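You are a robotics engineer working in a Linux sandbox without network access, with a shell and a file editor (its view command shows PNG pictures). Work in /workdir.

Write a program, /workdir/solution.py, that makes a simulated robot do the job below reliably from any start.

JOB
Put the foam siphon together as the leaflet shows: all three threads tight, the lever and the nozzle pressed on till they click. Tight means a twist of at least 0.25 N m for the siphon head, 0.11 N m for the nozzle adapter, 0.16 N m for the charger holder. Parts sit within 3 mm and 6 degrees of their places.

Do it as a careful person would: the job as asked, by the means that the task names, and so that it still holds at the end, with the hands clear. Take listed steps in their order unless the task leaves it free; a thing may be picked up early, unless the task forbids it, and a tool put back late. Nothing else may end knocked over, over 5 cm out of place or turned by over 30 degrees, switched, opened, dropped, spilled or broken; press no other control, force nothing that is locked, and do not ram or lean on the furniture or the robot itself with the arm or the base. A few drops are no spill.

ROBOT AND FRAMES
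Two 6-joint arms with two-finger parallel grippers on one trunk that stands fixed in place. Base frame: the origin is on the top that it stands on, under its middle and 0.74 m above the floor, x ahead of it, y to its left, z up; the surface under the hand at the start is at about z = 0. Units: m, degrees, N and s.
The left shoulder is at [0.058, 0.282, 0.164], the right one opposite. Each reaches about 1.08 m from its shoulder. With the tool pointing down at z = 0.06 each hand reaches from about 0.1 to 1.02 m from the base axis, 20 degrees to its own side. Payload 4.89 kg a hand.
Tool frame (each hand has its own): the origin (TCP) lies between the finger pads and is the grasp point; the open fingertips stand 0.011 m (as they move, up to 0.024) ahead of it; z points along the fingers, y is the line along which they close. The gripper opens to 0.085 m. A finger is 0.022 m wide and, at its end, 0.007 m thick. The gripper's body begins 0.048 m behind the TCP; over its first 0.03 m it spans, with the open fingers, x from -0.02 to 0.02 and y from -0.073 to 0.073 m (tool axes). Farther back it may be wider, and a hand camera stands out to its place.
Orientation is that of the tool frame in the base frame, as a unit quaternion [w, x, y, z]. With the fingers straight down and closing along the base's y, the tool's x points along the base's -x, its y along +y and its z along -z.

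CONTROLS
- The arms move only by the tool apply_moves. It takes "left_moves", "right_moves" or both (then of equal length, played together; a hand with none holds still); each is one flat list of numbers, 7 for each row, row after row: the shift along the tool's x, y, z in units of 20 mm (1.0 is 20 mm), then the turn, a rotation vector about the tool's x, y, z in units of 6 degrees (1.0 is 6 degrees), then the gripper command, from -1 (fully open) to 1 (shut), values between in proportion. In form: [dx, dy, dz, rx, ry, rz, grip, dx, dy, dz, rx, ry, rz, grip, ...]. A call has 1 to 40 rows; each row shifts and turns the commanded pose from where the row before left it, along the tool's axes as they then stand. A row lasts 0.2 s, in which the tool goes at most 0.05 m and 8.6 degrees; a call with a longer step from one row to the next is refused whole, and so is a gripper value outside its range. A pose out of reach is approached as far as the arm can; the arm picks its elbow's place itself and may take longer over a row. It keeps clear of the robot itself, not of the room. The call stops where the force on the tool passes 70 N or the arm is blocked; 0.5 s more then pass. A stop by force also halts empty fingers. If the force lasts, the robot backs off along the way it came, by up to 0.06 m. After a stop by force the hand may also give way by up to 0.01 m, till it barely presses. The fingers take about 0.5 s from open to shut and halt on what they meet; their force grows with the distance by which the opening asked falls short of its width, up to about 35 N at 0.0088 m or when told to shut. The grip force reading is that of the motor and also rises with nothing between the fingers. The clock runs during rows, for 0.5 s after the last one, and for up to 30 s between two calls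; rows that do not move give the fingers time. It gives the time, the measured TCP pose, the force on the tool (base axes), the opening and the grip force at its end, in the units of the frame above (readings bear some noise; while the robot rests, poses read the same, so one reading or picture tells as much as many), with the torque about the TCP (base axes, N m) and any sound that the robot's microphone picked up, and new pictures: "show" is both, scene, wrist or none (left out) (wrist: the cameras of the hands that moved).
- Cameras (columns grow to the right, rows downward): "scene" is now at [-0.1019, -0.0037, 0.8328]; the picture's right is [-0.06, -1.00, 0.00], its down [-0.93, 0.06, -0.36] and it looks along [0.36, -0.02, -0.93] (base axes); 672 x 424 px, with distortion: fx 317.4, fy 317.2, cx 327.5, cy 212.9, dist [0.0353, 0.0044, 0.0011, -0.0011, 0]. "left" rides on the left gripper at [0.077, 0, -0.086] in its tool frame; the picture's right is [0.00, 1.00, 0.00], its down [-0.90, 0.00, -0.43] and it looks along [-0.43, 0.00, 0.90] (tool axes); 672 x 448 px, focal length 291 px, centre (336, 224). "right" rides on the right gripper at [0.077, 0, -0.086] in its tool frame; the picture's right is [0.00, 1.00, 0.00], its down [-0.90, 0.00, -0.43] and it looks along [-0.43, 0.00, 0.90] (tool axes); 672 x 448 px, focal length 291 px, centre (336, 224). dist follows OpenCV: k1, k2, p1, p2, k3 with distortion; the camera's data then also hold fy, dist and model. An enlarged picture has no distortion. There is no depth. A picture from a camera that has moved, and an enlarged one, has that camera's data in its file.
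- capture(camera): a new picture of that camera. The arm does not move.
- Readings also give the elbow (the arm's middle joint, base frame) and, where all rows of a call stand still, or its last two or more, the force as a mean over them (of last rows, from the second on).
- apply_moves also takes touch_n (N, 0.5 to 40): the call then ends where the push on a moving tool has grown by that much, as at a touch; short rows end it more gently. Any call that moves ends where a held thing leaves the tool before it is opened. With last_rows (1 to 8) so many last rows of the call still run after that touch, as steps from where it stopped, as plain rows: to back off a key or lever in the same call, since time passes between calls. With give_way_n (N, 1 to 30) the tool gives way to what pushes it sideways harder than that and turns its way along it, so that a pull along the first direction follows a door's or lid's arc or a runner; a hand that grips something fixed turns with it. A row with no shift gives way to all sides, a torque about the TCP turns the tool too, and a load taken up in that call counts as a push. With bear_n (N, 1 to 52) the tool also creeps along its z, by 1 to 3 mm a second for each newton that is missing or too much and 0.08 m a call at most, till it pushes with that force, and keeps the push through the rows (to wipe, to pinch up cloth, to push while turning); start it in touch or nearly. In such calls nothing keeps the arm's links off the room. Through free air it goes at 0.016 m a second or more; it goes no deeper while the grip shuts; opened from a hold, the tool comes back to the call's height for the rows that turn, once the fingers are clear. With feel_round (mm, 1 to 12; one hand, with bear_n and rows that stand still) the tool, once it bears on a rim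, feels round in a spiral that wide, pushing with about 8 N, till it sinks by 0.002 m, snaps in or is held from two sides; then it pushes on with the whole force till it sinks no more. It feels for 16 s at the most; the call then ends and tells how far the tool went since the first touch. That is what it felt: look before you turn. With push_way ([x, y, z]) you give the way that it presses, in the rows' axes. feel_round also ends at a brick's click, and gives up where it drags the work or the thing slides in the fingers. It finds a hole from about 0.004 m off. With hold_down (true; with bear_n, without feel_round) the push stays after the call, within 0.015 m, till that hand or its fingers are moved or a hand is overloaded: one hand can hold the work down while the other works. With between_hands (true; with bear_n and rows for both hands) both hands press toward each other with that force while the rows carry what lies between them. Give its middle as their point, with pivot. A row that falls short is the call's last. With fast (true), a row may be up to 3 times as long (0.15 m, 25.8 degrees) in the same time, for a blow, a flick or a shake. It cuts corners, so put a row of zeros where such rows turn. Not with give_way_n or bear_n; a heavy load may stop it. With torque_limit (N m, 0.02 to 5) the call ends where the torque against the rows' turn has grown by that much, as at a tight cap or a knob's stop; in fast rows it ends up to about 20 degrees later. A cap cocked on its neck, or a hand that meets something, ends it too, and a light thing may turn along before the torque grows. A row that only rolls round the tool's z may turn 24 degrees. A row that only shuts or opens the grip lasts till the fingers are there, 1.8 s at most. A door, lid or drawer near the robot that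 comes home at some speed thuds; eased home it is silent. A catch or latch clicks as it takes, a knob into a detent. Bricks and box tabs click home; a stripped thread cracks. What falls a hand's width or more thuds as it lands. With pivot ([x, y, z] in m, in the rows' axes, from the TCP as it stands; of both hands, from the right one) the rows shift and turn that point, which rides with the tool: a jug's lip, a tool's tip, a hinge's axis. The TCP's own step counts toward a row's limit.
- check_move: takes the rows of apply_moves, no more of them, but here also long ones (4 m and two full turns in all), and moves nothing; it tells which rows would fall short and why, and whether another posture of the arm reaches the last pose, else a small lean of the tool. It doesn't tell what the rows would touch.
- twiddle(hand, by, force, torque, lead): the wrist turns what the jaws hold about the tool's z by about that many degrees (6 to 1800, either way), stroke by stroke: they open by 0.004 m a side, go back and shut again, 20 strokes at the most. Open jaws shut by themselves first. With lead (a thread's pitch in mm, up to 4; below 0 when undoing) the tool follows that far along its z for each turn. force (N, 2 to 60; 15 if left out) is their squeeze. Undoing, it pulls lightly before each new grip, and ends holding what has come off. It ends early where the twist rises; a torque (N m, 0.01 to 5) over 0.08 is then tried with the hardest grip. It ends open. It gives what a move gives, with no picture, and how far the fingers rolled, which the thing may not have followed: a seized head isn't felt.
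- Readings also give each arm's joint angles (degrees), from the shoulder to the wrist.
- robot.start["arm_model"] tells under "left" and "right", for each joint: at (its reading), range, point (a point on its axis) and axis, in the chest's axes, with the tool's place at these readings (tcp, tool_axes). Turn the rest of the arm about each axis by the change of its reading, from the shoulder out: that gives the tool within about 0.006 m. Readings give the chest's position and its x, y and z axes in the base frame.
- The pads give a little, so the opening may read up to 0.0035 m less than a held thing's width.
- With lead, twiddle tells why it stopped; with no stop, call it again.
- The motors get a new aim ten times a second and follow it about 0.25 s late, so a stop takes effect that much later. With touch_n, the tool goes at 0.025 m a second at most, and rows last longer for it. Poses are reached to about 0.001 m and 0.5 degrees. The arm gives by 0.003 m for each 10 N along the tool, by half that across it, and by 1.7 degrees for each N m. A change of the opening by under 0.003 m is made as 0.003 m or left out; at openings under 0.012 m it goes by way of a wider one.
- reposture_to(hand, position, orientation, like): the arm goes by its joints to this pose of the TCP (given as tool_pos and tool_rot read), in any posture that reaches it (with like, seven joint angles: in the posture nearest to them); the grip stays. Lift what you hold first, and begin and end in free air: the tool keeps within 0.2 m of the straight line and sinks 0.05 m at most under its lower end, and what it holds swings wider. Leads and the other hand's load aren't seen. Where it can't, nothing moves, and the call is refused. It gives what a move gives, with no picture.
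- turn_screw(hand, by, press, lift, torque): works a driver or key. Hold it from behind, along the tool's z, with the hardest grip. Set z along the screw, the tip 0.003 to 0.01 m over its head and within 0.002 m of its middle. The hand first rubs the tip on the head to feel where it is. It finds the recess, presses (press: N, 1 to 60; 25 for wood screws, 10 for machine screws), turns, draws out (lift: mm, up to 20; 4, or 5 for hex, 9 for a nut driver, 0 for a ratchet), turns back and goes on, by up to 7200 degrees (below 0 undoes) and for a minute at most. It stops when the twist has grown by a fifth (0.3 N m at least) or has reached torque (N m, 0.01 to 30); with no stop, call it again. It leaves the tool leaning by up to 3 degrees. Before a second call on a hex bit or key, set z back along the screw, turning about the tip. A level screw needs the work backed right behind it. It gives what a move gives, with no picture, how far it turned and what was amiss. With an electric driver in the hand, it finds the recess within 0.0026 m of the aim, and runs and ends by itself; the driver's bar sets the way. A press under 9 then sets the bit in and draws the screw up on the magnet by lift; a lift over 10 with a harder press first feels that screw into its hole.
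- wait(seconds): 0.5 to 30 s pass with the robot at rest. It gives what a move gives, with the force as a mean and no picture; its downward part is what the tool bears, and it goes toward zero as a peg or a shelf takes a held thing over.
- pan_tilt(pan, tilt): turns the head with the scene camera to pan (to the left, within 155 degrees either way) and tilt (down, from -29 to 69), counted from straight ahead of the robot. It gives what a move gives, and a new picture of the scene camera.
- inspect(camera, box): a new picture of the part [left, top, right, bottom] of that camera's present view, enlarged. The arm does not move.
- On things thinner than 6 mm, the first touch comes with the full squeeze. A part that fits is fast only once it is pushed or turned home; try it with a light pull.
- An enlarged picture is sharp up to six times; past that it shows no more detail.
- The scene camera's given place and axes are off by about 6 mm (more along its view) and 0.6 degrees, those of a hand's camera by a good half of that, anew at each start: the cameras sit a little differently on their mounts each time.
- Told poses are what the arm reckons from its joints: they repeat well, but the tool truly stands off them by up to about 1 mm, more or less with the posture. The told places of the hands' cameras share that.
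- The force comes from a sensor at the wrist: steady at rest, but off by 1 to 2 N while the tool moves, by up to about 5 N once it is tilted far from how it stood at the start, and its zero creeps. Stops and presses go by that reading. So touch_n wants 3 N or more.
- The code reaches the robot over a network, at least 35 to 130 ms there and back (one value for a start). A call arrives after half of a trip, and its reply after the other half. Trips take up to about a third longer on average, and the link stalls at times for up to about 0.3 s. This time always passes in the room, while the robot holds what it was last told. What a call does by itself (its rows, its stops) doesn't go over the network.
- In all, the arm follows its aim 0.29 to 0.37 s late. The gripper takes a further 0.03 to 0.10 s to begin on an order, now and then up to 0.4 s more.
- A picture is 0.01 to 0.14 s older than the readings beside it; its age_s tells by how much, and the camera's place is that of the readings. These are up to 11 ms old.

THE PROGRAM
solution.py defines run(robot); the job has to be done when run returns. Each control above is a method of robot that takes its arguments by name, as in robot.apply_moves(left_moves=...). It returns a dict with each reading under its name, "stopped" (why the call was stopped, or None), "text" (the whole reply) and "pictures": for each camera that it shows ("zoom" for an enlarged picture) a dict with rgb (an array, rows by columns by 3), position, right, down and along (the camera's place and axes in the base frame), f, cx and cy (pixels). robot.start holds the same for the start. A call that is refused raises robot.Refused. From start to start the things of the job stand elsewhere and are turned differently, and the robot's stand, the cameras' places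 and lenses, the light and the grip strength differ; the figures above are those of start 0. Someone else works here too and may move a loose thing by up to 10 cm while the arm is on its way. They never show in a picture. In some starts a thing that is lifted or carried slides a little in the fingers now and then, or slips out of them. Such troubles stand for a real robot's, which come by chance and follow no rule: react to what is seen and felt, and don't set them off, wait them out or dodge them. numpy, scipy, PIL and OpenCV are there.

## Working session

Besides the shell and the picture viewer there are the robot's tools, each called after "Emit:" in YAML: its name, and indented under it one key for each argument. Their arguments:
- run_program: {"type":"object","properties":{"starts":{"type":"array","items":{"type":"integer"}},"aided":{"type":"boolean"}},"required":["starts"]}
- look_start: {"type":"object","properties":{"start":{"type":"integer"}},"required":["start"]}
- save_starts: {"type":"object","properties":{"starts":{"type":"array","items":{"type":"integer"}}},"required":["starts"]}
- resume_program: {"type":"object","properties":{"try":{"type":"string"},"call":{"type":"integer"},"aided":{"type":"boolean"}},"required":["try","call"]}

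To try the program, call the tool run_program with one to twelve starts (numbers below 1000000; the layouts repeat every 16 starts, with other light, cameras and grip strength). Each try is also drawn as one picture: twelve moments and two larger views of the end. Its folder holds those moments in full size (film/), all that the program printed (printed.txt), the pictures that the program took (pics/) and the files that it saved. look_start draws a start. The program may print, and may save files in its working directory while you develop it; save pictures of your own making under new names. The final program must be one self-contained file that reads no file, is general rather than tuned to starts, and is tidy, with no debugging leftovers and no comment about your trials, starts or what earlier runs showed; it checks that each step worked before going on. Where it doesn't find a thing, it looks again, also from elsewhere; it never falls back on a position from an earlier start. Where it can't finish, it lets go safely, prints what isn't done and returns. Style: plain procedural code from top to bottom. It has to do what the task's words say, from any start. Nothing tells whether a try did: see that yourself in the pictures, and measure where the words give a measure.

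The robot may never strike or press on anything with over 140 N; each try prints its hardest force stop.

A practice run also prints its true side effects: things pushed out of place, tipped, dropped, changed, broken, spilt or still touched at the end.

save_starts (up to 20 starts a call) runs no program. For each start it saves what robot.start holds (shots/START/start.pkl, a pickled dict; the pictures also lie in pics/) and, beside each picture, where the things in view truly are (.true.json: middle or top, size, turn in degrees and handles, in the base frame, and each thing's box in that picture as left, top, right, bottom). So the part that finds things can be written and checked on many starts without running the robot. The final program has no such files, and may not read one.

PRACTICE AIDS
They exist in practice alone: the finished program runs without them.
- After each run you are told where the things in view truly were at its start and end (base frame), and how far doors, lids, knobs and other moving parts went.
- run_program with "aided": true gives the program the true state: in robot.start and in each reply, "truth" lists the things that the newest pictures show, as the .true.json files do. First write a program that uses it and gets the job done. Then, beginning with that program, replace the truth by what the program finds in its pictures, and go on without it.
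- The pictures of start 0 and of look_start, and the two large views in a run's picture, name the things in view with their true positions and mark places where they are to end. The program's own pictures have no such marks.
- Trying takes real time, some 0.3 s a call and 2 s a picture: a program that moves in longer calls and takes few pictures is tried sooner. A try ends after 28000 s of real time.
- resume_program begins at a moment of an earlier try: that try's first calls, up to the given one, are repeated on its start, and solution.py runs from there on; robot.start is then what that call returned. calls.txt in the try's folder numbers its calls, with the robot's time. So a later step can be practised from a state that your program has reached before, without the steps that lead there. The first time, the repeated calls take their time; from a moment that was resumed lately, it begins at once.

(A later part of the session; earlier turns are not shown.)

View /workdir/runs/002_start0/film.png

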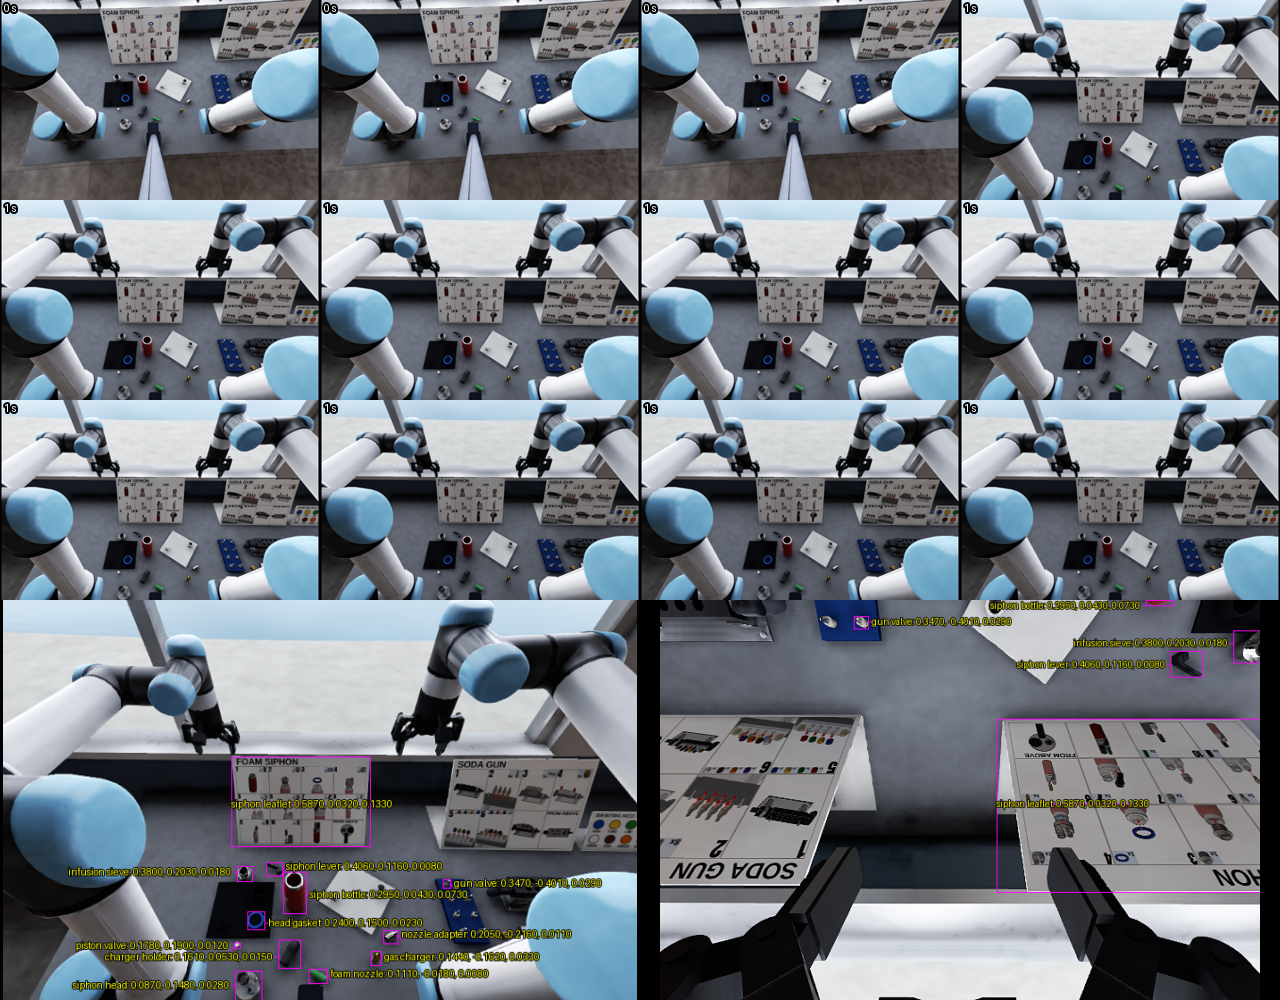

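```bash
cd /workdir; cat > /tmp/m.py <<'E'
import cv2, numpy as np, json, pickle
for k in range(4):
    ims=[]
    for i in range(4*k,4*k+4):
        im=cv2.imread(f'shots/{i}/pics/000_scene.png')
        im=cv2.resize(im,None,fx=1.4,fy=1.4,interpolation=cv2.INTER_CUBIC)
        cv2.putText(im,str(i),(10,30),0,1,(0,255,255),2)
        ims.append(im)
    cv2.imwrite(f'/tmp/m{k}.png',np.vstack([np.hstack(ims[:2]),np.hstack(ims[2:])]))
for i in range(16):
    s=pickle.load(open(f'shots/{i}/start.pkl','rb'))
    print(i,s['left_tool_pos'],s['right_tool_pos'],s['head pan, tilt'],s['pictures']['scene']['position'],s['chest position'])
    for t in json.load(open(f'shots/{i}/pics/000_scene.true.json'))['things']:
        print('    ',t['name'],t['centre'],t['size'],t['yaw'],t['tilt'],t['foot_top_z'], {k:v for k,v in t.items() if k not in('name','centre','size','yaw','tilt','foot_top_z','box')})
E
python3 /tmp/m.py
```

```text
0 [0.6198, 0.2761, 0.3027] [0.4993, -0.256, 0.4046] [-3.6, 68.7] [-0.1019 -0.0037  0.8328] [0.0, 0.0001, 0.1641]
     siphon bottle [0.295, 0.043, 0.073] [0.058, 0.058, 0.146] -170.0 0 [0.0, 0.146] {}
     infusion sieve [0.38, 0.203, 0.018] [0.044, 0.044, 0.036] -84.0 0 [0.0, 0.036] {}
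     head gasket [0.24, 0.15, 0.023] [0.044, 0.044, 0.005] 90.0 0 [0.02, 0.025] {}
     piston valve [0.178, 0.19, 0.012] [0.012, 0.012, 0.024] 179.0 0 [0.0, 0.024] {}
     gas charger [0.144, -0.162, 0.033] [0.018, 0.018, 0.065] 38.0 0 [0.0, 0.065] {}
     siphon head [0.087, 0.148, 0.028] [0.058, 0.058, 0.056] 38.0 0 [0.0, 0.056] {}
     nozzle adapter [0.205, -0.216, 0.011] [0.021, 0.021, 0.036] 28.0 90 [-0.003, 0.024] {}
     siphon lever [0.406, 0.116, 0.008] [0.016, 0.05, 0.03] -36.0 90 [0.0, 0.016] {}
     charger holder [0.161, 0.053, 0.015] [0.03, 0.03, 0.06] -117.0 90 [0.0, 0.03] {}
     foam nozzle [0.111, -0.018, 0.008] [0.016, 0.016, 0.042] 63.0 90 [0.0, 0.016] {}
     siphon leaflet [0.587, 0.032, 0.133] [0.42, 0.193, 0.265] -90.0 0 [0.0, 0.265] {}
     gun valve [0.347, -0.401, 0.029] [0.012, 0.012, 0.042] 90.0 0 [0.008, 0.05] {}
1 [0.4945, 0.5903, 0.3624] [0.3845, 0.0547, 0.3729] [22.1, 67.1] [-0.104   0.0227  0.8345] [-0.0002, 0.0001, 0.1641]
     siphon bottle [0.324, 0.107, 0.073] [0.058, 0.058, 0.146] -35.0 0 [0.0, 0.146] {}
     infusion sieve [0.413, 0.099, 0.018] [0.044, 0.044, 0.036] -95.0 0 [0.0, 0.036] {}
     head gasket [0.248, 0.212, 0.023] [0.044, 0.044, 0.005] 98.0 0 [0.02, 0.025] {}
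     piston valve [0.126, 0.272, 0.012] [0.012, 0.012, 0.024] -165.0 0 [0.0, 0.024] {}
     gas charger [0.401, 0.204, 0.033] [0.018, 0.018, 0.065] 72.0 0 [0.0, 0.065] {}
     siphon head [0.257, 0.423, 0.028] [0.058, 0.058, 0.056] -50.0 0 [0.0, 0.056] {}
     nozzle adapter [0.055, 0.072, 0.011] [0.021, 0.021, 0.036] -172.0 90 [0.0, 0.021] {}
     siphon lever [0.196, -0.121, 0.006] [0.016, 0.05, 0.03] 122.0 144 [-0.021, 0.033] {}
     charger holder [0.131, 0.087, 0.015] [0.03, 0.03, 0.06] -27.0 90 [0.0, 0.03] {}
     foam nozzle [0.401, -0.177, 0.008] [0.016, 0.016, 0.042] 123.0 90 [-0.001, 0.018] {}
     siphon leaflet [0.588, 0.215, 0.133] [0.42, 0.193, 0.265] -100.0 0 [0.0, 0.265] {}
     charger rack [0.302, -0.065, 0.019] [0.17, 0.16, 0.038] -79.0 0 [0.0, 0.038] {}
     sieve rack [0.281, 0.263, 0.017] [0.17, 0.16, 0.034] -82.0 0 [0.0, 0.034] {}
2 [0.6109, 0.3642, 0.3287] [0.5131, -0.2821, 0.3287] [14.3, 69.5] [-0.1048  0.0141  0.832 ] [0.0001, 0.0, 0.164]
     siphon bottle [0.308, 0.015, 0.073] [0.058, 0.058, 0.146] 38.0 0 [0.0, 0.146] {}
     infusion sieve [0.088, 0.142, 0.018] [0.044, 0.044, 0.036] -42.0 0 [0.0, 0.036] {}
     head gasket [0.221, 0.162, 0.023] [0.044, 0.044, 0.005] 94.0 0 [0.02, 0.025] {}
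     gas charger [0.154, 0.007, 0.033] [0.018, 0.018, 0.065] -37.0 0 [0.0, 0.065] {}
     siphon head [-0.005, 0.213, 0.028] [0.058, 0.058, 0.056] 9.0 0 [0.0, 0.056] {}
     nozzle adapter [0.088, -0.035, 0.011] [0.021, 0.021, 0.036] -100.0 90 [0.0, 0.021] {}
     siphon lever [0.219, 0.077, 0.008] [0.016, 0.05, 0.03] -85.0 90 [0.0, 0.016] {}
     charger holder [0.083, -0.107, 0.015] [0.03, 0.03, 0.06] -89.0 90 [0.0, 0.03] {}
     foam nozzle [0.366, -0.129, 0.008] [0.016, 0.016, 0.042] -40.0 90 [0.0, 0.016] {}
     siphon leaflet [0.535, 0.144, 0.133] [0.42, 0.193, 0.265] -83.0 0 [0.0, 0.265] {}
     gun valve [0.297, -0.401, 0.029] [0.012, 0.012, 0.042] 90.0 0 [0.008, 0.05] {}
     gun valve [0.297, -0.449, 0.029] [0.012, 0.012, 0.042] 90.0 0 [0.008, 0.05] {}
     gun valve [0.252, -0.401, 0.029] [0.012, 0.012, 0.042] 90.0 0 [0.008, 0.05] {}
     gun valve [0.252, -0.449, 0.029] [0.012, 0.012, 0.042] 90.0 0 [0.008, 0.05] {}
     soda gun leaflet [0.529, -0.64, 0.133] [0.42, 0.193, 0.265] -90.0 0 [0.0, 0.265] {}
     gun valve [0.207, -0.401, 0.029] [0.012, 0.012, 0.042] 90.0 0 [0.008, 0.05] {}
3 [0.4585, 0.5758, 0.3513] [0.3881, -0.0146, 0.363] [33.9, 63.6] [-0.106   0.0363  0.8383] [0.0, 0.0001, 0.164]
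     siphon bottle [0.125, 0.1, 0.073] [0.058, 0.058, 0.146] -168.0 0 [0.0, 0.146] {}
     infusion sieve [0.13, 0.295, 0.018] [0.044, 0.044, 0.036] 37.0 0 [0.0, 0.036] {}
     head gasket [0.249, 0.277, 0.023] [0.044, 0.044, 0.005] 96.0 0 [0.02, 0.025] {}
     gas charger [0.216, 0.182, 0.033] [0.018, 0.018, 0.065] 176.0 0 [0.0, 0.065] {}
     siphon head [0.399, 0.172, 0.028] [0.058, 0.058, 0.056] 87.0 0 [0.0, 0.056] {}
     nozzle adapter [0.217, -0.178, 0.011] [0.021, 0.021, 0.036] -90.0 90 [0.0, 0.021] {}
     siphon lever [0.391, -0.149, 0.008] [0.016, 0.05, 0.03] 33.0 90 [0.0, 0.016] {}
     charger holder [0.228, 0.095, 0.015] [0.03, 0.03, 0.06] -78.0 90 [0.0, 0.03] {}
     foam nozzle [0.312, 0.077, 0.008] [0.016, 0.016, 0.042] -11.0 90 [0.0, 0.016] {}
     siphon leaflet [0.562, 0.093, 0.133] [0.42, 0.193, 0.265] -92.0 0 [0.0, 0.265] {}
     charger rack [0.302, -0.037, 0.019] [0.17, 0.16, 0.038] -89.0 0 [0.0, 0.038] {}
     gun valve [0.347, -0.301, 0.029] [0.012, 0.012, 0.042] 90.0 0 [0.008, 0.05] {}
4 [0.4674, 0.0885, 0.4059] [0.4754, -0.3906, 0.359] [-1.2, 59.0] [-0.0892 -0.0016  0.8437] [0.0001, 0.0001, 0.1641]
     siphon bottle [0.297, 0.049, 0.073] [0.058, 0.058, 0.146] 14.0 0 [0.0, 0.146] {}
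     infusion sieve [0.158, -0.071, 0.018] [0.044, 0.044, 0.036] -141.0 0 [0.0, 0.036] {}
     head gasket [0.23, 0.144, 0.023] [0.044, 0.044, 0.005] 88.0 0 [0.02, 0.025] {}
     piston valve [0.323, -0.015, 0.012] [0.012, 0.012, 0.024] -67.0 0 [0.0, 0.024] {}
     gas charger [0.08, -0.245, 0.033] [0.018, 0.018, 0.065] -94.0 0 [0.0, 0.065] {}
     siphon head [0.142, 0.287, 0.028] [0.058, 0.058, 0.056] -141.0 0 [0.0, 0.056] {}
     nozzle adapter [0.198, -0.257, 0.011] [0.021, 0.021, 0.036] 59.0 90 [0.0, 0.021] {}
     siphon lever [0.345, -0.067, 0.016] [0.016, 0.05, 0.03] -121.0 90 [0.008, 0.024] {}
     charger holder [0.403, -0.168, 0.023] [0.03, 0.03, 0.06] -134.0 90 [0.008, 0.038] {}
     foam nozzle [0.177, 0.056, 0.008] [0.016, 0.016, 0.042] 108.0 90 [0.0, 0.016] {}
     siphon leaflet [0.571, 0.148, 0.133] [0.42, 0.193, 0.265] -99.0 0 [0.0, 0.265] {}
     gun valve [0.348, -0.401, 0.029] [0.012, 0.012, 0.042] 90.0 0 [0.008, 0.05] {}
     gun valve [0.348, -0.449, 0.029] [0.012, 0.012, 0.042] 90.0 0 [0.008, 0.05] {}
     gun valve [0.303, -0.401, 0.029] [0.012, 0.012, 0.042] 90.0 0 [0.008, 0.05] {}
     gun valve [0.303, -0.449, 0.029] [0.012, 0.012, 0.042] 90.0 0 [0.008, 0.05] {}
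     soda gun leaflet [0.579, -0.64, 0.133] [0.42, 0.193, 0.265] -90.0 0 [0.0, 0.265] {}
5 [0.4744, 0.0238, 0.3914] [0.5756, -0.4375, 0.3177] [9.3, 67.3] [-0.1007  0.0097  0.8342] [-0.0, 0.0, 0.164]
     siphon bottle [0.384, -0.08, 0.073] [0.058, 0.058, 0.146] -28.0 0 [0.0, 0.146] {}
     infusion sieve [0.159, 0.126, 0.018] [0.044, 0.044, 0.036] 176.0 0 [0.0, 0.036] {}
     head gasket [0.267, 0.126, 0.023] [0.044, 0.044, 0.005] 74.0 0 [0.02, 0.025] {}
     piston valve [0.318, 0.219, 0.02] [0.012, 0.012, 0.024] 33.0 0 [0.008, 0.032] {}
     gas charger [0.159, -0.116, 0.041] [0.018, 0.018, 0.065] 47.0 0 [0.008, 0.073] {}
     siphon head [0.025, 0.223, 0.028] [0.058, 0.058, 0.056] 179.0 0 [0.0, 0.056] {}
     nozzle adapter [0.292, -0.238, 0.011] [0.021, 0.021, 0.036] -161.0 90 [0.0, 0.021] {}
     siphon lever [0.16, -0.219, 0.008] [0.016, 0.05, 0.03] -10.0 90 [0.0, 0.016] {}
     charger holder [0.253, -0.058, 0.023] [0.03, 0.03, 0.06] 99.0 90 [0.004, 0.043] {}
     foam nozzle [0.244, -0.173, 0.014] [0.016, 0.016, 0.042] -27.0 71 [-0.003, 0.03] {}
     soda gun leaflet [0.579, -0.64, 0.133] [0.42, 0.193, 0.265] -90.0 0 [0.0, 0.265] {}
     siphon leaflet [0.576, 0.057, 0.133] [0.42, 0.193, 0.265] -98.0 0 [0.0, 0.265] {}
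     gun valve [0.347, -0.449, 0.029] [0.012, 0.012, 0.042] 90.0 0 [0.008, 0.05] {}
     gun valve [0.347, -0.401, 0.029] [0.012, 0.012, 0.042] 90.0 0 [0.008, 0.05] {}
     gun valve [0.302, -0.449, 0.029] [0.012, 0.012, 0.042] 90.0 0 [0.008, 0.05] {}
     gun valve [0.302, -0.401, 0.029] [0.012, 0.012, 0.042] 90.0 0 [0.008, 0.05] {}
6 [0.6216, 0.3467, 0.3142] [0.5475, -0.1232, 0.3435] [6.0, 66.8] [-0.0995  0.0064  0.8347] [0.0001, -0.0002, 0.164]
     siphon bottle [0.223, 0.034, 0.073] [0.058, 0.058, 0.146] -14.0 0 [0.0, 0.146] {}
     infusion sieve [0.409, 0.263, 0.018] [0.044, 0.044, 0.036] 42.0 0 [0.0, 0.036] {}
     head gasket [0.24, 0.15, 0.023] [0.044, 0.044, 0.005] 90.0 0 [0.02, 0.025] {}
     gas charger [0.097, -0.008, 0.033] [0.018, 0.018, 0.065] 120.0 0 [0.0, 0.065] {}
     siphon head [0.24, 0.351, 0.028] [0.058, 0.058, 0.056] 34.0 0 [0.0, 0.056] {}
     nozzle adapter [0.205, -0.206, 0.019] [0.021, 0.021, 0.036] 82.0 90 [0.008, 0.029] {}
     siphon lever [0.387, -0.168, 0.008] [0.016, 0.05, 0.03] 24.0 90 [0.0, 0.016] {}
     charger holder [0.122, 0.137, 0.015] [0.03, 0.03, 0.06] 69.0 90 [0.0, 0.03] {}
     foam nozzle [0.406, 0.129, 0.008] [0.016, 0.016, 0.042] -32.0 90 [0.0, 0.016] {}
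     siphon leaflet [0.581, 0.09, 0.133] [0.42, 0.193, 0.265] -98.0 0 [0.0, 0.265] {}
     charger rack [0.267, -0.165, 0.019] [0.17, 0.16, 0.038] -82.0 0 [0.0, 0.038] {}
7 [0.6251, 0.3931, 0.3431] [0.5492, -0.1153, 0.2975] [41.8, 63.2] [-0.1112  0.0437  0.8387] [-0.0, 0.0, 0.1641]
     siphon bottle [0.272, 0.055, 0.073] [0.058, 0.058, 0.146] 126.0 0 [0.0, 0.146] {}
     infusion sieve [0.061, 0.204, 0.018] [0.044, 0.044, 0.036] 53.0 0 [0.0, 0.036] {}
     head gasket [0.24, 0.15, 0.023] [0.044, 0.044, 0.005] 90.0 0 [0.02, 0.025] {}
     piston valve [0.121, 0.172, 0.012] [0.012, 0.012, 0.024] -22.0 0 [0.0, 0.024] {}
     gas charger [0.41, 0.02, 0.033] [0.018, 0.018, 0.065] -166.0 0 [0.0, 0.065] {}
     siphon head [0.375, 0.117, 0.032] [0.058, 0.058, 0.056] -44.0 10 [-0.001, 0.066] {}
     nozzle adapter [0.164, 0.049, 0.011] [0.021, 0.021, 0.036] -135.0 90 [0.0, 0.021] {}
     siphon lever [0.397, 0.222, 0.008] [0.016, 0.05, 0.03] -85.0 90 [0.0, 0.016] {}
     charger holder [0.248, -0.067, 0.023] [0.03, 0.03, 0.06] 99.0 90 [0.008, 0.038] {}
     foam nozzle [0.322, -0.021, 0.008] [0.016, 0.016, 0.042] 7.0 90 [0.0, 0.016] {}
     siphon leaflet [0.558, -0.068, 0.133] [0.42, 0.193, 0.265] -88.0 0 [0.0, 0.265] {}
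     gun valve [0.348, -0.401, 0.029] [0.012, 0.012, 0.042] 90.0 0 [0.008, 0.05] {}
8 [0.5571, -0.0654, 0.3152] [0.368, -0.4725, 0.3194] [-10.4, 64.3] [-0.0969 -0.0117  0.8375] [0.0001, 0.0001, 0.1641]
     siphon bottle [0.307, -0.05, 0.073] [0.058, 0.058, 0.146] 176.0 0 [0.0, 0.146] {}
     infusion sieve [0.185, -0.062, 0.018] [0.044, 0.044, 0.036] -40.0 0 [0.0, 0.036] {}
     head gasket [0.281, 0.093, 0.023] [0.044, 0.044, 0.005] 79.0 0 [0.02, 0.025] {}
     gas charger [0.367, -0.404, 0.033] [0.018, 0.018, 0.065] 147.0 0 [0.0, 0.065] {}
     siphon head [0.135, 0.105, 0.028] [0.058, 0.058, 0.056] 146.0 0 [0.0, 0.056] {}
     nozzle adapter [0.065, -0.068, 0.011] [0.021, 0.021, 0.036] 82.0 90 [0.0, 0.021] {}
     siphon lever [0.102, -0.255, 0.008] [0.016, 0.05, 0.03] 150.0 90 [0.0, 0.016] {}
     charger holder [0.157, -0.273, 0.023] [0.03, 0.03, 0.06] 65.0 90 [0.008, 0.038] {}
     foam nozzle [0.38, -0.081, 0.008] [0.016, 0.016, 0.042] 95.0 90 [0.0, 0.016] {}
     siphon leaflet [0.595, -0.078, 0.133] [0.42, 0.193, 0.265] -85.0 0 [0.0, 0.265] {}
     gun valve [0.348, -0.501, 0.029] [0.012, 0.012, 0.042] 90.0 0 [0.008, 0.05] {}
     gun valve [0.303, -0.501, 0.029] [0.012, 0.012, 0.042] 90.0 0 [0.008, 0.05] {}
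     gun valve [0.348, -0.549, 0.029] [0.012, 0.012, 0.042] 90.0 0 [0.008, 0.05] {}
     gun valve [0.303, -0.549, 0.029] [0.012, 0.012, 0.042] 90.0 0 [0.008, 0.05] {}
     gun valve [0.258, -0.501, 0.029] [0.012, 0.012, 0.042] 90.0 0 [0.008, 0.05] {}
     gun valve [0.258, -0.549, 0.029] [0.012, 0.012, 0.042] 90.0 0 [0.008, 0.05] {}
9 [0.5573, 0.0639, 0.3285] [0.5014, -0.3941, 0.3655] [-16.3, 68.0] [-0.1033 -0.0166  0.8335] [-0.0, -0.0, 0.1638]
     siphon bottle [0.133, 0.097, 0.073] [0.058, 0.058, 0.146] -48.0 0 [0.0, 0.146] {}
     infusion sieve [0.106, -0.038, 0.018] [0.044, 0.044, 0.036] -101.0 0 [0.0, 0.036] {}
     head gasket [0.24, 0.05, 0.023] [0.044, 0.044, 0.005] 90.0 0 [0.02, 0.025] {}
     piston valve [0.274, 0.239, 0.012] [0.012, 0.012, 0.024] 147.0 0 [0.0, 0.024] {}
     gas charger [0.232, -0.088, 0.033] [0.018, 0.018, 0.065] 40.0 0 [0.0, 0.065] {}
     siphon head [0.31, -0.059, 0.028] [0.058, 0.058, 0.056] -78.0 0 [0.0, 0.056] {}
     nozzle adapter [0.142, -0.146, 0.011] [0.021, 0.021, 0.036] 62.0 90 [0.0, 0.021] {}
     siphon lever [0.415, -0.055, 0.008] [0.016, 0.05, 0.03] 38.0 90 [0.0, 0.016] {}
     charger holder [0.296, -0.415, 0.015] [0.03, 0.03, 0.06] -13.0 90 [-0.005, 0.036] {}
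     foam nozzle [0.178, -0.051, 0.008] [0.016, 0.016, 0.042] 24.0 90 [0.0, 0.016] {}
     siphon leaflet [0.578, -0.12, 0.133] [0.42, 0.193, 0.265] -91.0 0 [0.0, 0.265] {}
     gun valve [0.348, -0.501, 0.029] [0.012, 0.012, 0.042] 90.0 0 [0.008, 0.05] {}
     gun valve [0.348, -0.549, 0.029] [0.012, 0.012, 0.042] 90.0 0 [0.008, 0.05] {}
     sieve rack [0.28, 0.095, 0.017] [0.17, 0.16, 0.034] -90.0 0 [0.0, 0.034] {}
     valve rack [0.28, -0.525, 0.008] [0.09, 0.18, 0.016] -90.0 0 [0.0, 0.016] {}
10 [0.4615, 0.6221, 0.3053] [0.4721, 0.0412, 0.3935] [21.8, 66.7] [-0.1035  0.0226  0.8349] [-0.0002, 0.0001, 0.1638]
     siphon bottle [0.024, 0.172, 0.073] [0.058, 0.058, 0.146] 8.0 0 [0.0, 0.146] {}
     infusion sieve [0.128, 0.158, 0.018] [0.044, 0.044, 0.036] -9.0 0 [0.0, 0.036] {}
     head gasket [0.24, 0.25, 0.023] [0.044, 0.044, 0.005] 90.0 0 [0.02, 0.025] {}
     piston valve [0.389, 0.448, 0.012] [0.012, 0.012, 0.024] 71.0 0 [0.0, 0.024] {}
     gas charger [0.396, 0.058, 0.033] [0.018, 0.018, 0.065] 27.0 0 [0.0, 0.065] {}
     siphon head [0.246, 0.149, 0.028] [0.058, 0.058, 0.056] 82.0 0 [0.0, 0.056] {}
     nozzle adapter [0.351, 0.05, 0.018] [0.021, 0.021, 0.036] 168.0 90 [0.005, 0.031] {}
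     siphon lever [0.37, 0.129, 0.008] [0.016, 0.05, 0.03] 35.0 90 [0.0, 0.016] {}
     charger holder [0.11, 0.078, 0.015] [0.03, 0.03, 0.06] -83.0 90 [0.0, 0.03] {}
     foam nozzle [0.106, 0.217, 0.008] [0.016, 0.016, 0.042] -153.0 90 [0.0, 0.016] {}
     siphon leaflet [0.56, 0.102, 0.133] [0.42, 0.193, 0.265] -90.0 0 [0.0, 0.265] {}
     charger rack [0.28, -0.035, 0.019] [0.17, 0.16, 0.038] -90.0 0 [0.0, 0.038] {}
11 [0.5562, 0.0725, 0.3838] [0.5398, -0.4654, 0.3067] [-7.5, 62.4] [-0.094  -0.0088  0.8396] [-0.0001, 0.0002, 0.164]
     siphon bottle [0.139, -0.14, 0.073] [0.058, 0.058, 0.146] -173.0 0 [0.0, 0.146] {}
     infusion sieve [0.094, 0.264, 0.018] [0.044, 0.044, 0.036] -172.0 0 [0.0, 0.036] {}
     head gasket [0.24, 0.15, 0.023] [0.044, 0.044, 0.005] 90.0 0 [0.02, 0.025] {}
     gas charger [0.443, -0.076, 0.033] [0.018, 0.018, 0.065] 178.0 0 [0.0, 0.065] {}
     siphon head [0.136, -0.008, 0.028] [0.058, 0.058, 0.056] -58.0 0 [0.0, 0.056] {}
     nozzle adapter [0.474, -0.195, 0.011] [0.021, 0.021, 0.036] 12.0 90 [0.0, 0.021] {}
     siphon lever [0.359, -0.026, 0.008] [0.016, 0.05, 0.03] 180.0 90 [0.0, 0.016] {}
     charger holder [0.269, -0.112, 0.023] [0.03, 0.03, 0.06] -12.0 90 [0.008, 0.038] {}
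     foam nozzle [0.409, 0.137, 0.008] [0.016, 0.016, 0.042] -103.0 90 [0.0, 0.016] {}
     soda gun leaflet [0.579, -0.64, 0.133] [0.42, 0.193, 0.265] -90.0 0 [0.0, 0.265] {}
     siphon leaflet [0.583, 0.053, 0.133] [0.42, 0.193, 0.265] -88.0 0 [0.0, 0.265] {}
     gun valve [0.348, -0.449, 0.029] [0.012, 0.012, 0.042] 90.0 0 [0.008, 0.05] {}
     gun valve [0.348, -0.401, 0.029] [0.012, 0.012, 0.042] 90.0 0 [0.008, 0.05] {}
     gun valve [0.303, -0.449, 0.029] [0.012, 0.012, 0.042] 90.0 0 [0.008, 0.05] {}
     gun valve [0.303, -0.401, 0.029] [0.012, 0.012, 0.042] 90.0 0 [0.008, 0.05] {}
     valve rack [0.28, -0.425, 0.008] [0.09, 0.18, 0.016] -90.0 0 [0.0, 0.016] {}
12 [0.5179, 0.573, 0.3671] [0.388, 0.0079, 0.3563] [18.4, 66.6] [-0.1021  0.0193  0.835 ] [0.0, -0.0002, 0.164]
     siphon bottle [0.06, 0.125, 0.073] [0.058, 0.058, 0.146] -86.0 0 [0.0, 0.146] {}
     head gasket [0.233, 0.244, 0.023] [0.044, 0.044, 0.005] 87.0 0 [0.02, 0.025] {}
     gas charger [0.305, 0.15, 0.033] [0.018, 0.018, 0.065] 47.0 0 [0.0, 0.065] {}
     siphon head [0.412, 0.185, 0.028] [0.058, 0.058, 0.056] -107.0 0 [0.0, 0.056] {}
     nozzle adapter [0.405, -0.144, 0.011] [0.021, 0.021, 0.036] 168.0 90 [0.0, 0.021] {}
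     siphon lever [0.416, 0.098, 0.008] [0.016, 0.05, 0.03] 29.0 90 [0.0, 0.016] {}
     charger holder [0.237, 0.115, 0.015] [0.03, 0.03, 0.06] 65.0 90 [0.0, 0.03] {}
     foam nozzle [0.154, -0.049, 0.008] [0.016, 0.016, 0.042] 107.0 90 [0.0, 0.016] {}
     siphon leaflet [0.581, 0.014, 0.133] [0.42, 0.193, 0.265] -95.0 0 [0.0, 0.265] {}
     charger rack [0.28, -0.035, 0.019] [0.17, 0.16, 0.038] -90.0 0 [0.0, 0.038] {}
13 [0.6147, 0.4188, 0.297] [0.5566, -0.0708, 0.3227] [11.2, 64.7] [-0.0976  0.0124  0.8371] [-0.0001, 0.0001, 0.164]
     siphon bottle [0.116, 0.083, 0.073] [0.058, 0.058, 0.146] -79.0 0 [0.0, 0.146] {}
     infusion sieve [0.401, 0.228, 0.018] [0.044, 0.044, 0.036] 176.0 0 [0.0, 0.036] {}
     head gasket [0.219, 0.249, 0.023] [0.044, 0.044, 0.005] 91.0 0 [0.02, 0.025] {}
     gas charger [0.418, -0.156, 0.033] [0.018, 0.018, 0.065] -134.0 0 [0.0, 0.065] {}
     siphon head [0.467, 0.35, 0.028] [0.058, 0.058, 0.056] 118.0 0 [0.0, 0.056] {}
     nozzle adapter [0.308, 0.114, 0.011] [0.021, 0.021, 0.036] -16.0 90 [0.0, 0.021] {}
     siphon lever [0.139, 0.168, 0.008] [0.016, 0.05, 0.03] 91.0 90 [0.0, 0.016] {}
     charger holder [0.099, -0.047, 0.015] [0.03, 0.03, 0.06] 157.0 90 [0.0, 0.03] {}
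     foam nozzle [0.248, 0.093, 0.008] [0.016, 0.016, 0.042] -166.0 90 [0.0, 0.016] {}
     siphon leaflet [0.59, 0.047, 0.133] [0.42, 0.193, 0.265] -91.0 0 [0.0, 0.265] {}
     charger rack [0.28, -0.035, 0.019] [0.17, 0.16, 0.038] -90.0 0 [0.0, 0.038] {}
     gun valve [0.347, -0.301, 0.029] [0.012, 0.012, 0.042] 90.0 0 [0.008, 0.05] {}
14 [0.525, 0.1989, 0.3528] [0.5599, -0.3, 0.3355] [2.6, 60.9] [-0.0915  0.0031  0.8415] [-0.0, -0.0001, 0.1642]
     siphon bottle [0.39, 0.045, 0.073] [0.058, 0.058, 0.146] -85.0 0 [0.0, 0.146] {}
     infusion sieve [0.375, 0.146, 0.022] [0.044, 0.044, 0.036] 72.0 19 [-0.004, 0.048] {}
     head gasket [0.24, 0.15, 0.023] [0.044, 0.044, 0.005] 90.0 0 [0.02, 0.025] {}
     piston valve [0.434, 0.275, 0.012] [0.012, 0.012, 0.024] 21.0 0 [0.0, 0.024] {}
     gas charger [0.225, 0.055, 0.033] [0.018, 0.018, 0.065] 53.0 0 [0.0, 0.065] {}
     siphon head [0.168, 0.295, 0.028] [0.058, 0.058, 0.056] -51.0 0 [0.0, 0.056] {}
     nozzle adapter [0.082, -0.055, 0.011] [0.021, 0.021, 0.036] -90.0 90 [0.0, 0.021] {}
     siphon lever [0.158, -0.073, 0.008] [0.016, 0.05, 0.03] 102.0 90 [0.0, 0.016] {}
     charger holder [0.392, -0.237, 0.015] [0.03, 0.03, 0.06] -33.0 90 [0.0, 0.03] {}
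     foam nozzle [0.256, -0.268, 0.008] [0.016, 0.016, 0.042] 118.0 90 [0.0, 0.016] {}
     siphon leaflet [0.581, 0.01, 0.133] [0.42, 0.193, 0.265] -84.0 0 [0.0, 0.265] {}
     gun valve [0.348, -0.401, 0.029] [0.012, 0.012, 0.042] 90.0 0 [0.008, 0.05] {}
     gun valve [0.348, -0.449, 0.029] [0.012, 0.012, 0.042] 90.0 0 [0.008, 0.05] {}
     gun valve [0.303, -0.401, 0.029] [0.012, 0.012, 0.042] 90.0 0 [0.008, 0.05] {}
     soda gun leaflet [0.579, -0.64, 0.133] [0.42, 0.193, 0.265] -90.0 0 [0.0, 0.265] {}
     sieve rack [0.28, 0.195, 0.017] [0.17, 0.16, 0.034] -90.0 0 [0.0, 0.034] {}
15 [0.5387, 0.1572, 0.347] [0.5788, -0.3464, 0.3893] [-0.4, 63.0] [-9.420e-02 -5.000e-04  8.389e-01] [-0.0001, -0.0001, 0.164]
     siphon bottle [0.392, 0.075, 0.073] [0.058, 0.058, 0.146] 34.0 0 [0.0, 0.146] {}
     infusion sieve [0.232, 0.092, 0.018] [0.044, 0.044, 0.036] -85.0 0 [0.0, 0.036] {}
     head gasket [0.26, 0.213, 0.023] [0.044, 0.044, 0.005] 68.0 0 [0.02, 0.025] {}
     gas charger [0.236, -0.259, 0.033] [0.018, 0.018, 0.065] -57.0 0 [0.0, 0.065] {}
     siphon head [0.367, 0.308, 0.036] [0.058, 0.058, 0.056] 16.0 0 [0.008, 0.064] {}
     nozzle adapter [0.414, -0.161, 0.011] [0.021, 0.021, 0.036] -104.0 90 [0.0, 0.021] {}
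     siphon lever [0.304, 0.031, 0.008] [0.016, 0.05, 0.03] -8.0 90 [0.0, 0.016] {}
     charger holder [0.268, -0.166, 0.023] [0.03, 0.03, 0.06] -99.0 90 [0.008, 0.038] {}
     foam nozzle [0.403, -0.078, 0.008] [0.016, 0.016, 0.042] -90.0 90 [0.0, 0.016] {}
     siphon leaflet [0.554, 0.071, 0.133] [0.42, 0.193, 0.265] -93.0 0 [0.0, 0.265] {}
     sieve rack [0.314, 0.24, 0.017] [0.17, 0.16, 0.034] -112.0 0 [0.0, 0.034] {}
     soda gun leaflet [0.579, -0.64, 0.133] [0.42, 0.193, 0.265] -90.0 0 [0.0, 0.265] {}
     gun valve [0.347, -0.401, 0.029] [0.012, 0.012, 0.042] 90.0 0 [0.008, 0.05] {}
     gun valve [0.347, -0.449, 0.029] [0.012, 0.012, 0.042] 90.0 0 [0.008, 0.05] {}
```

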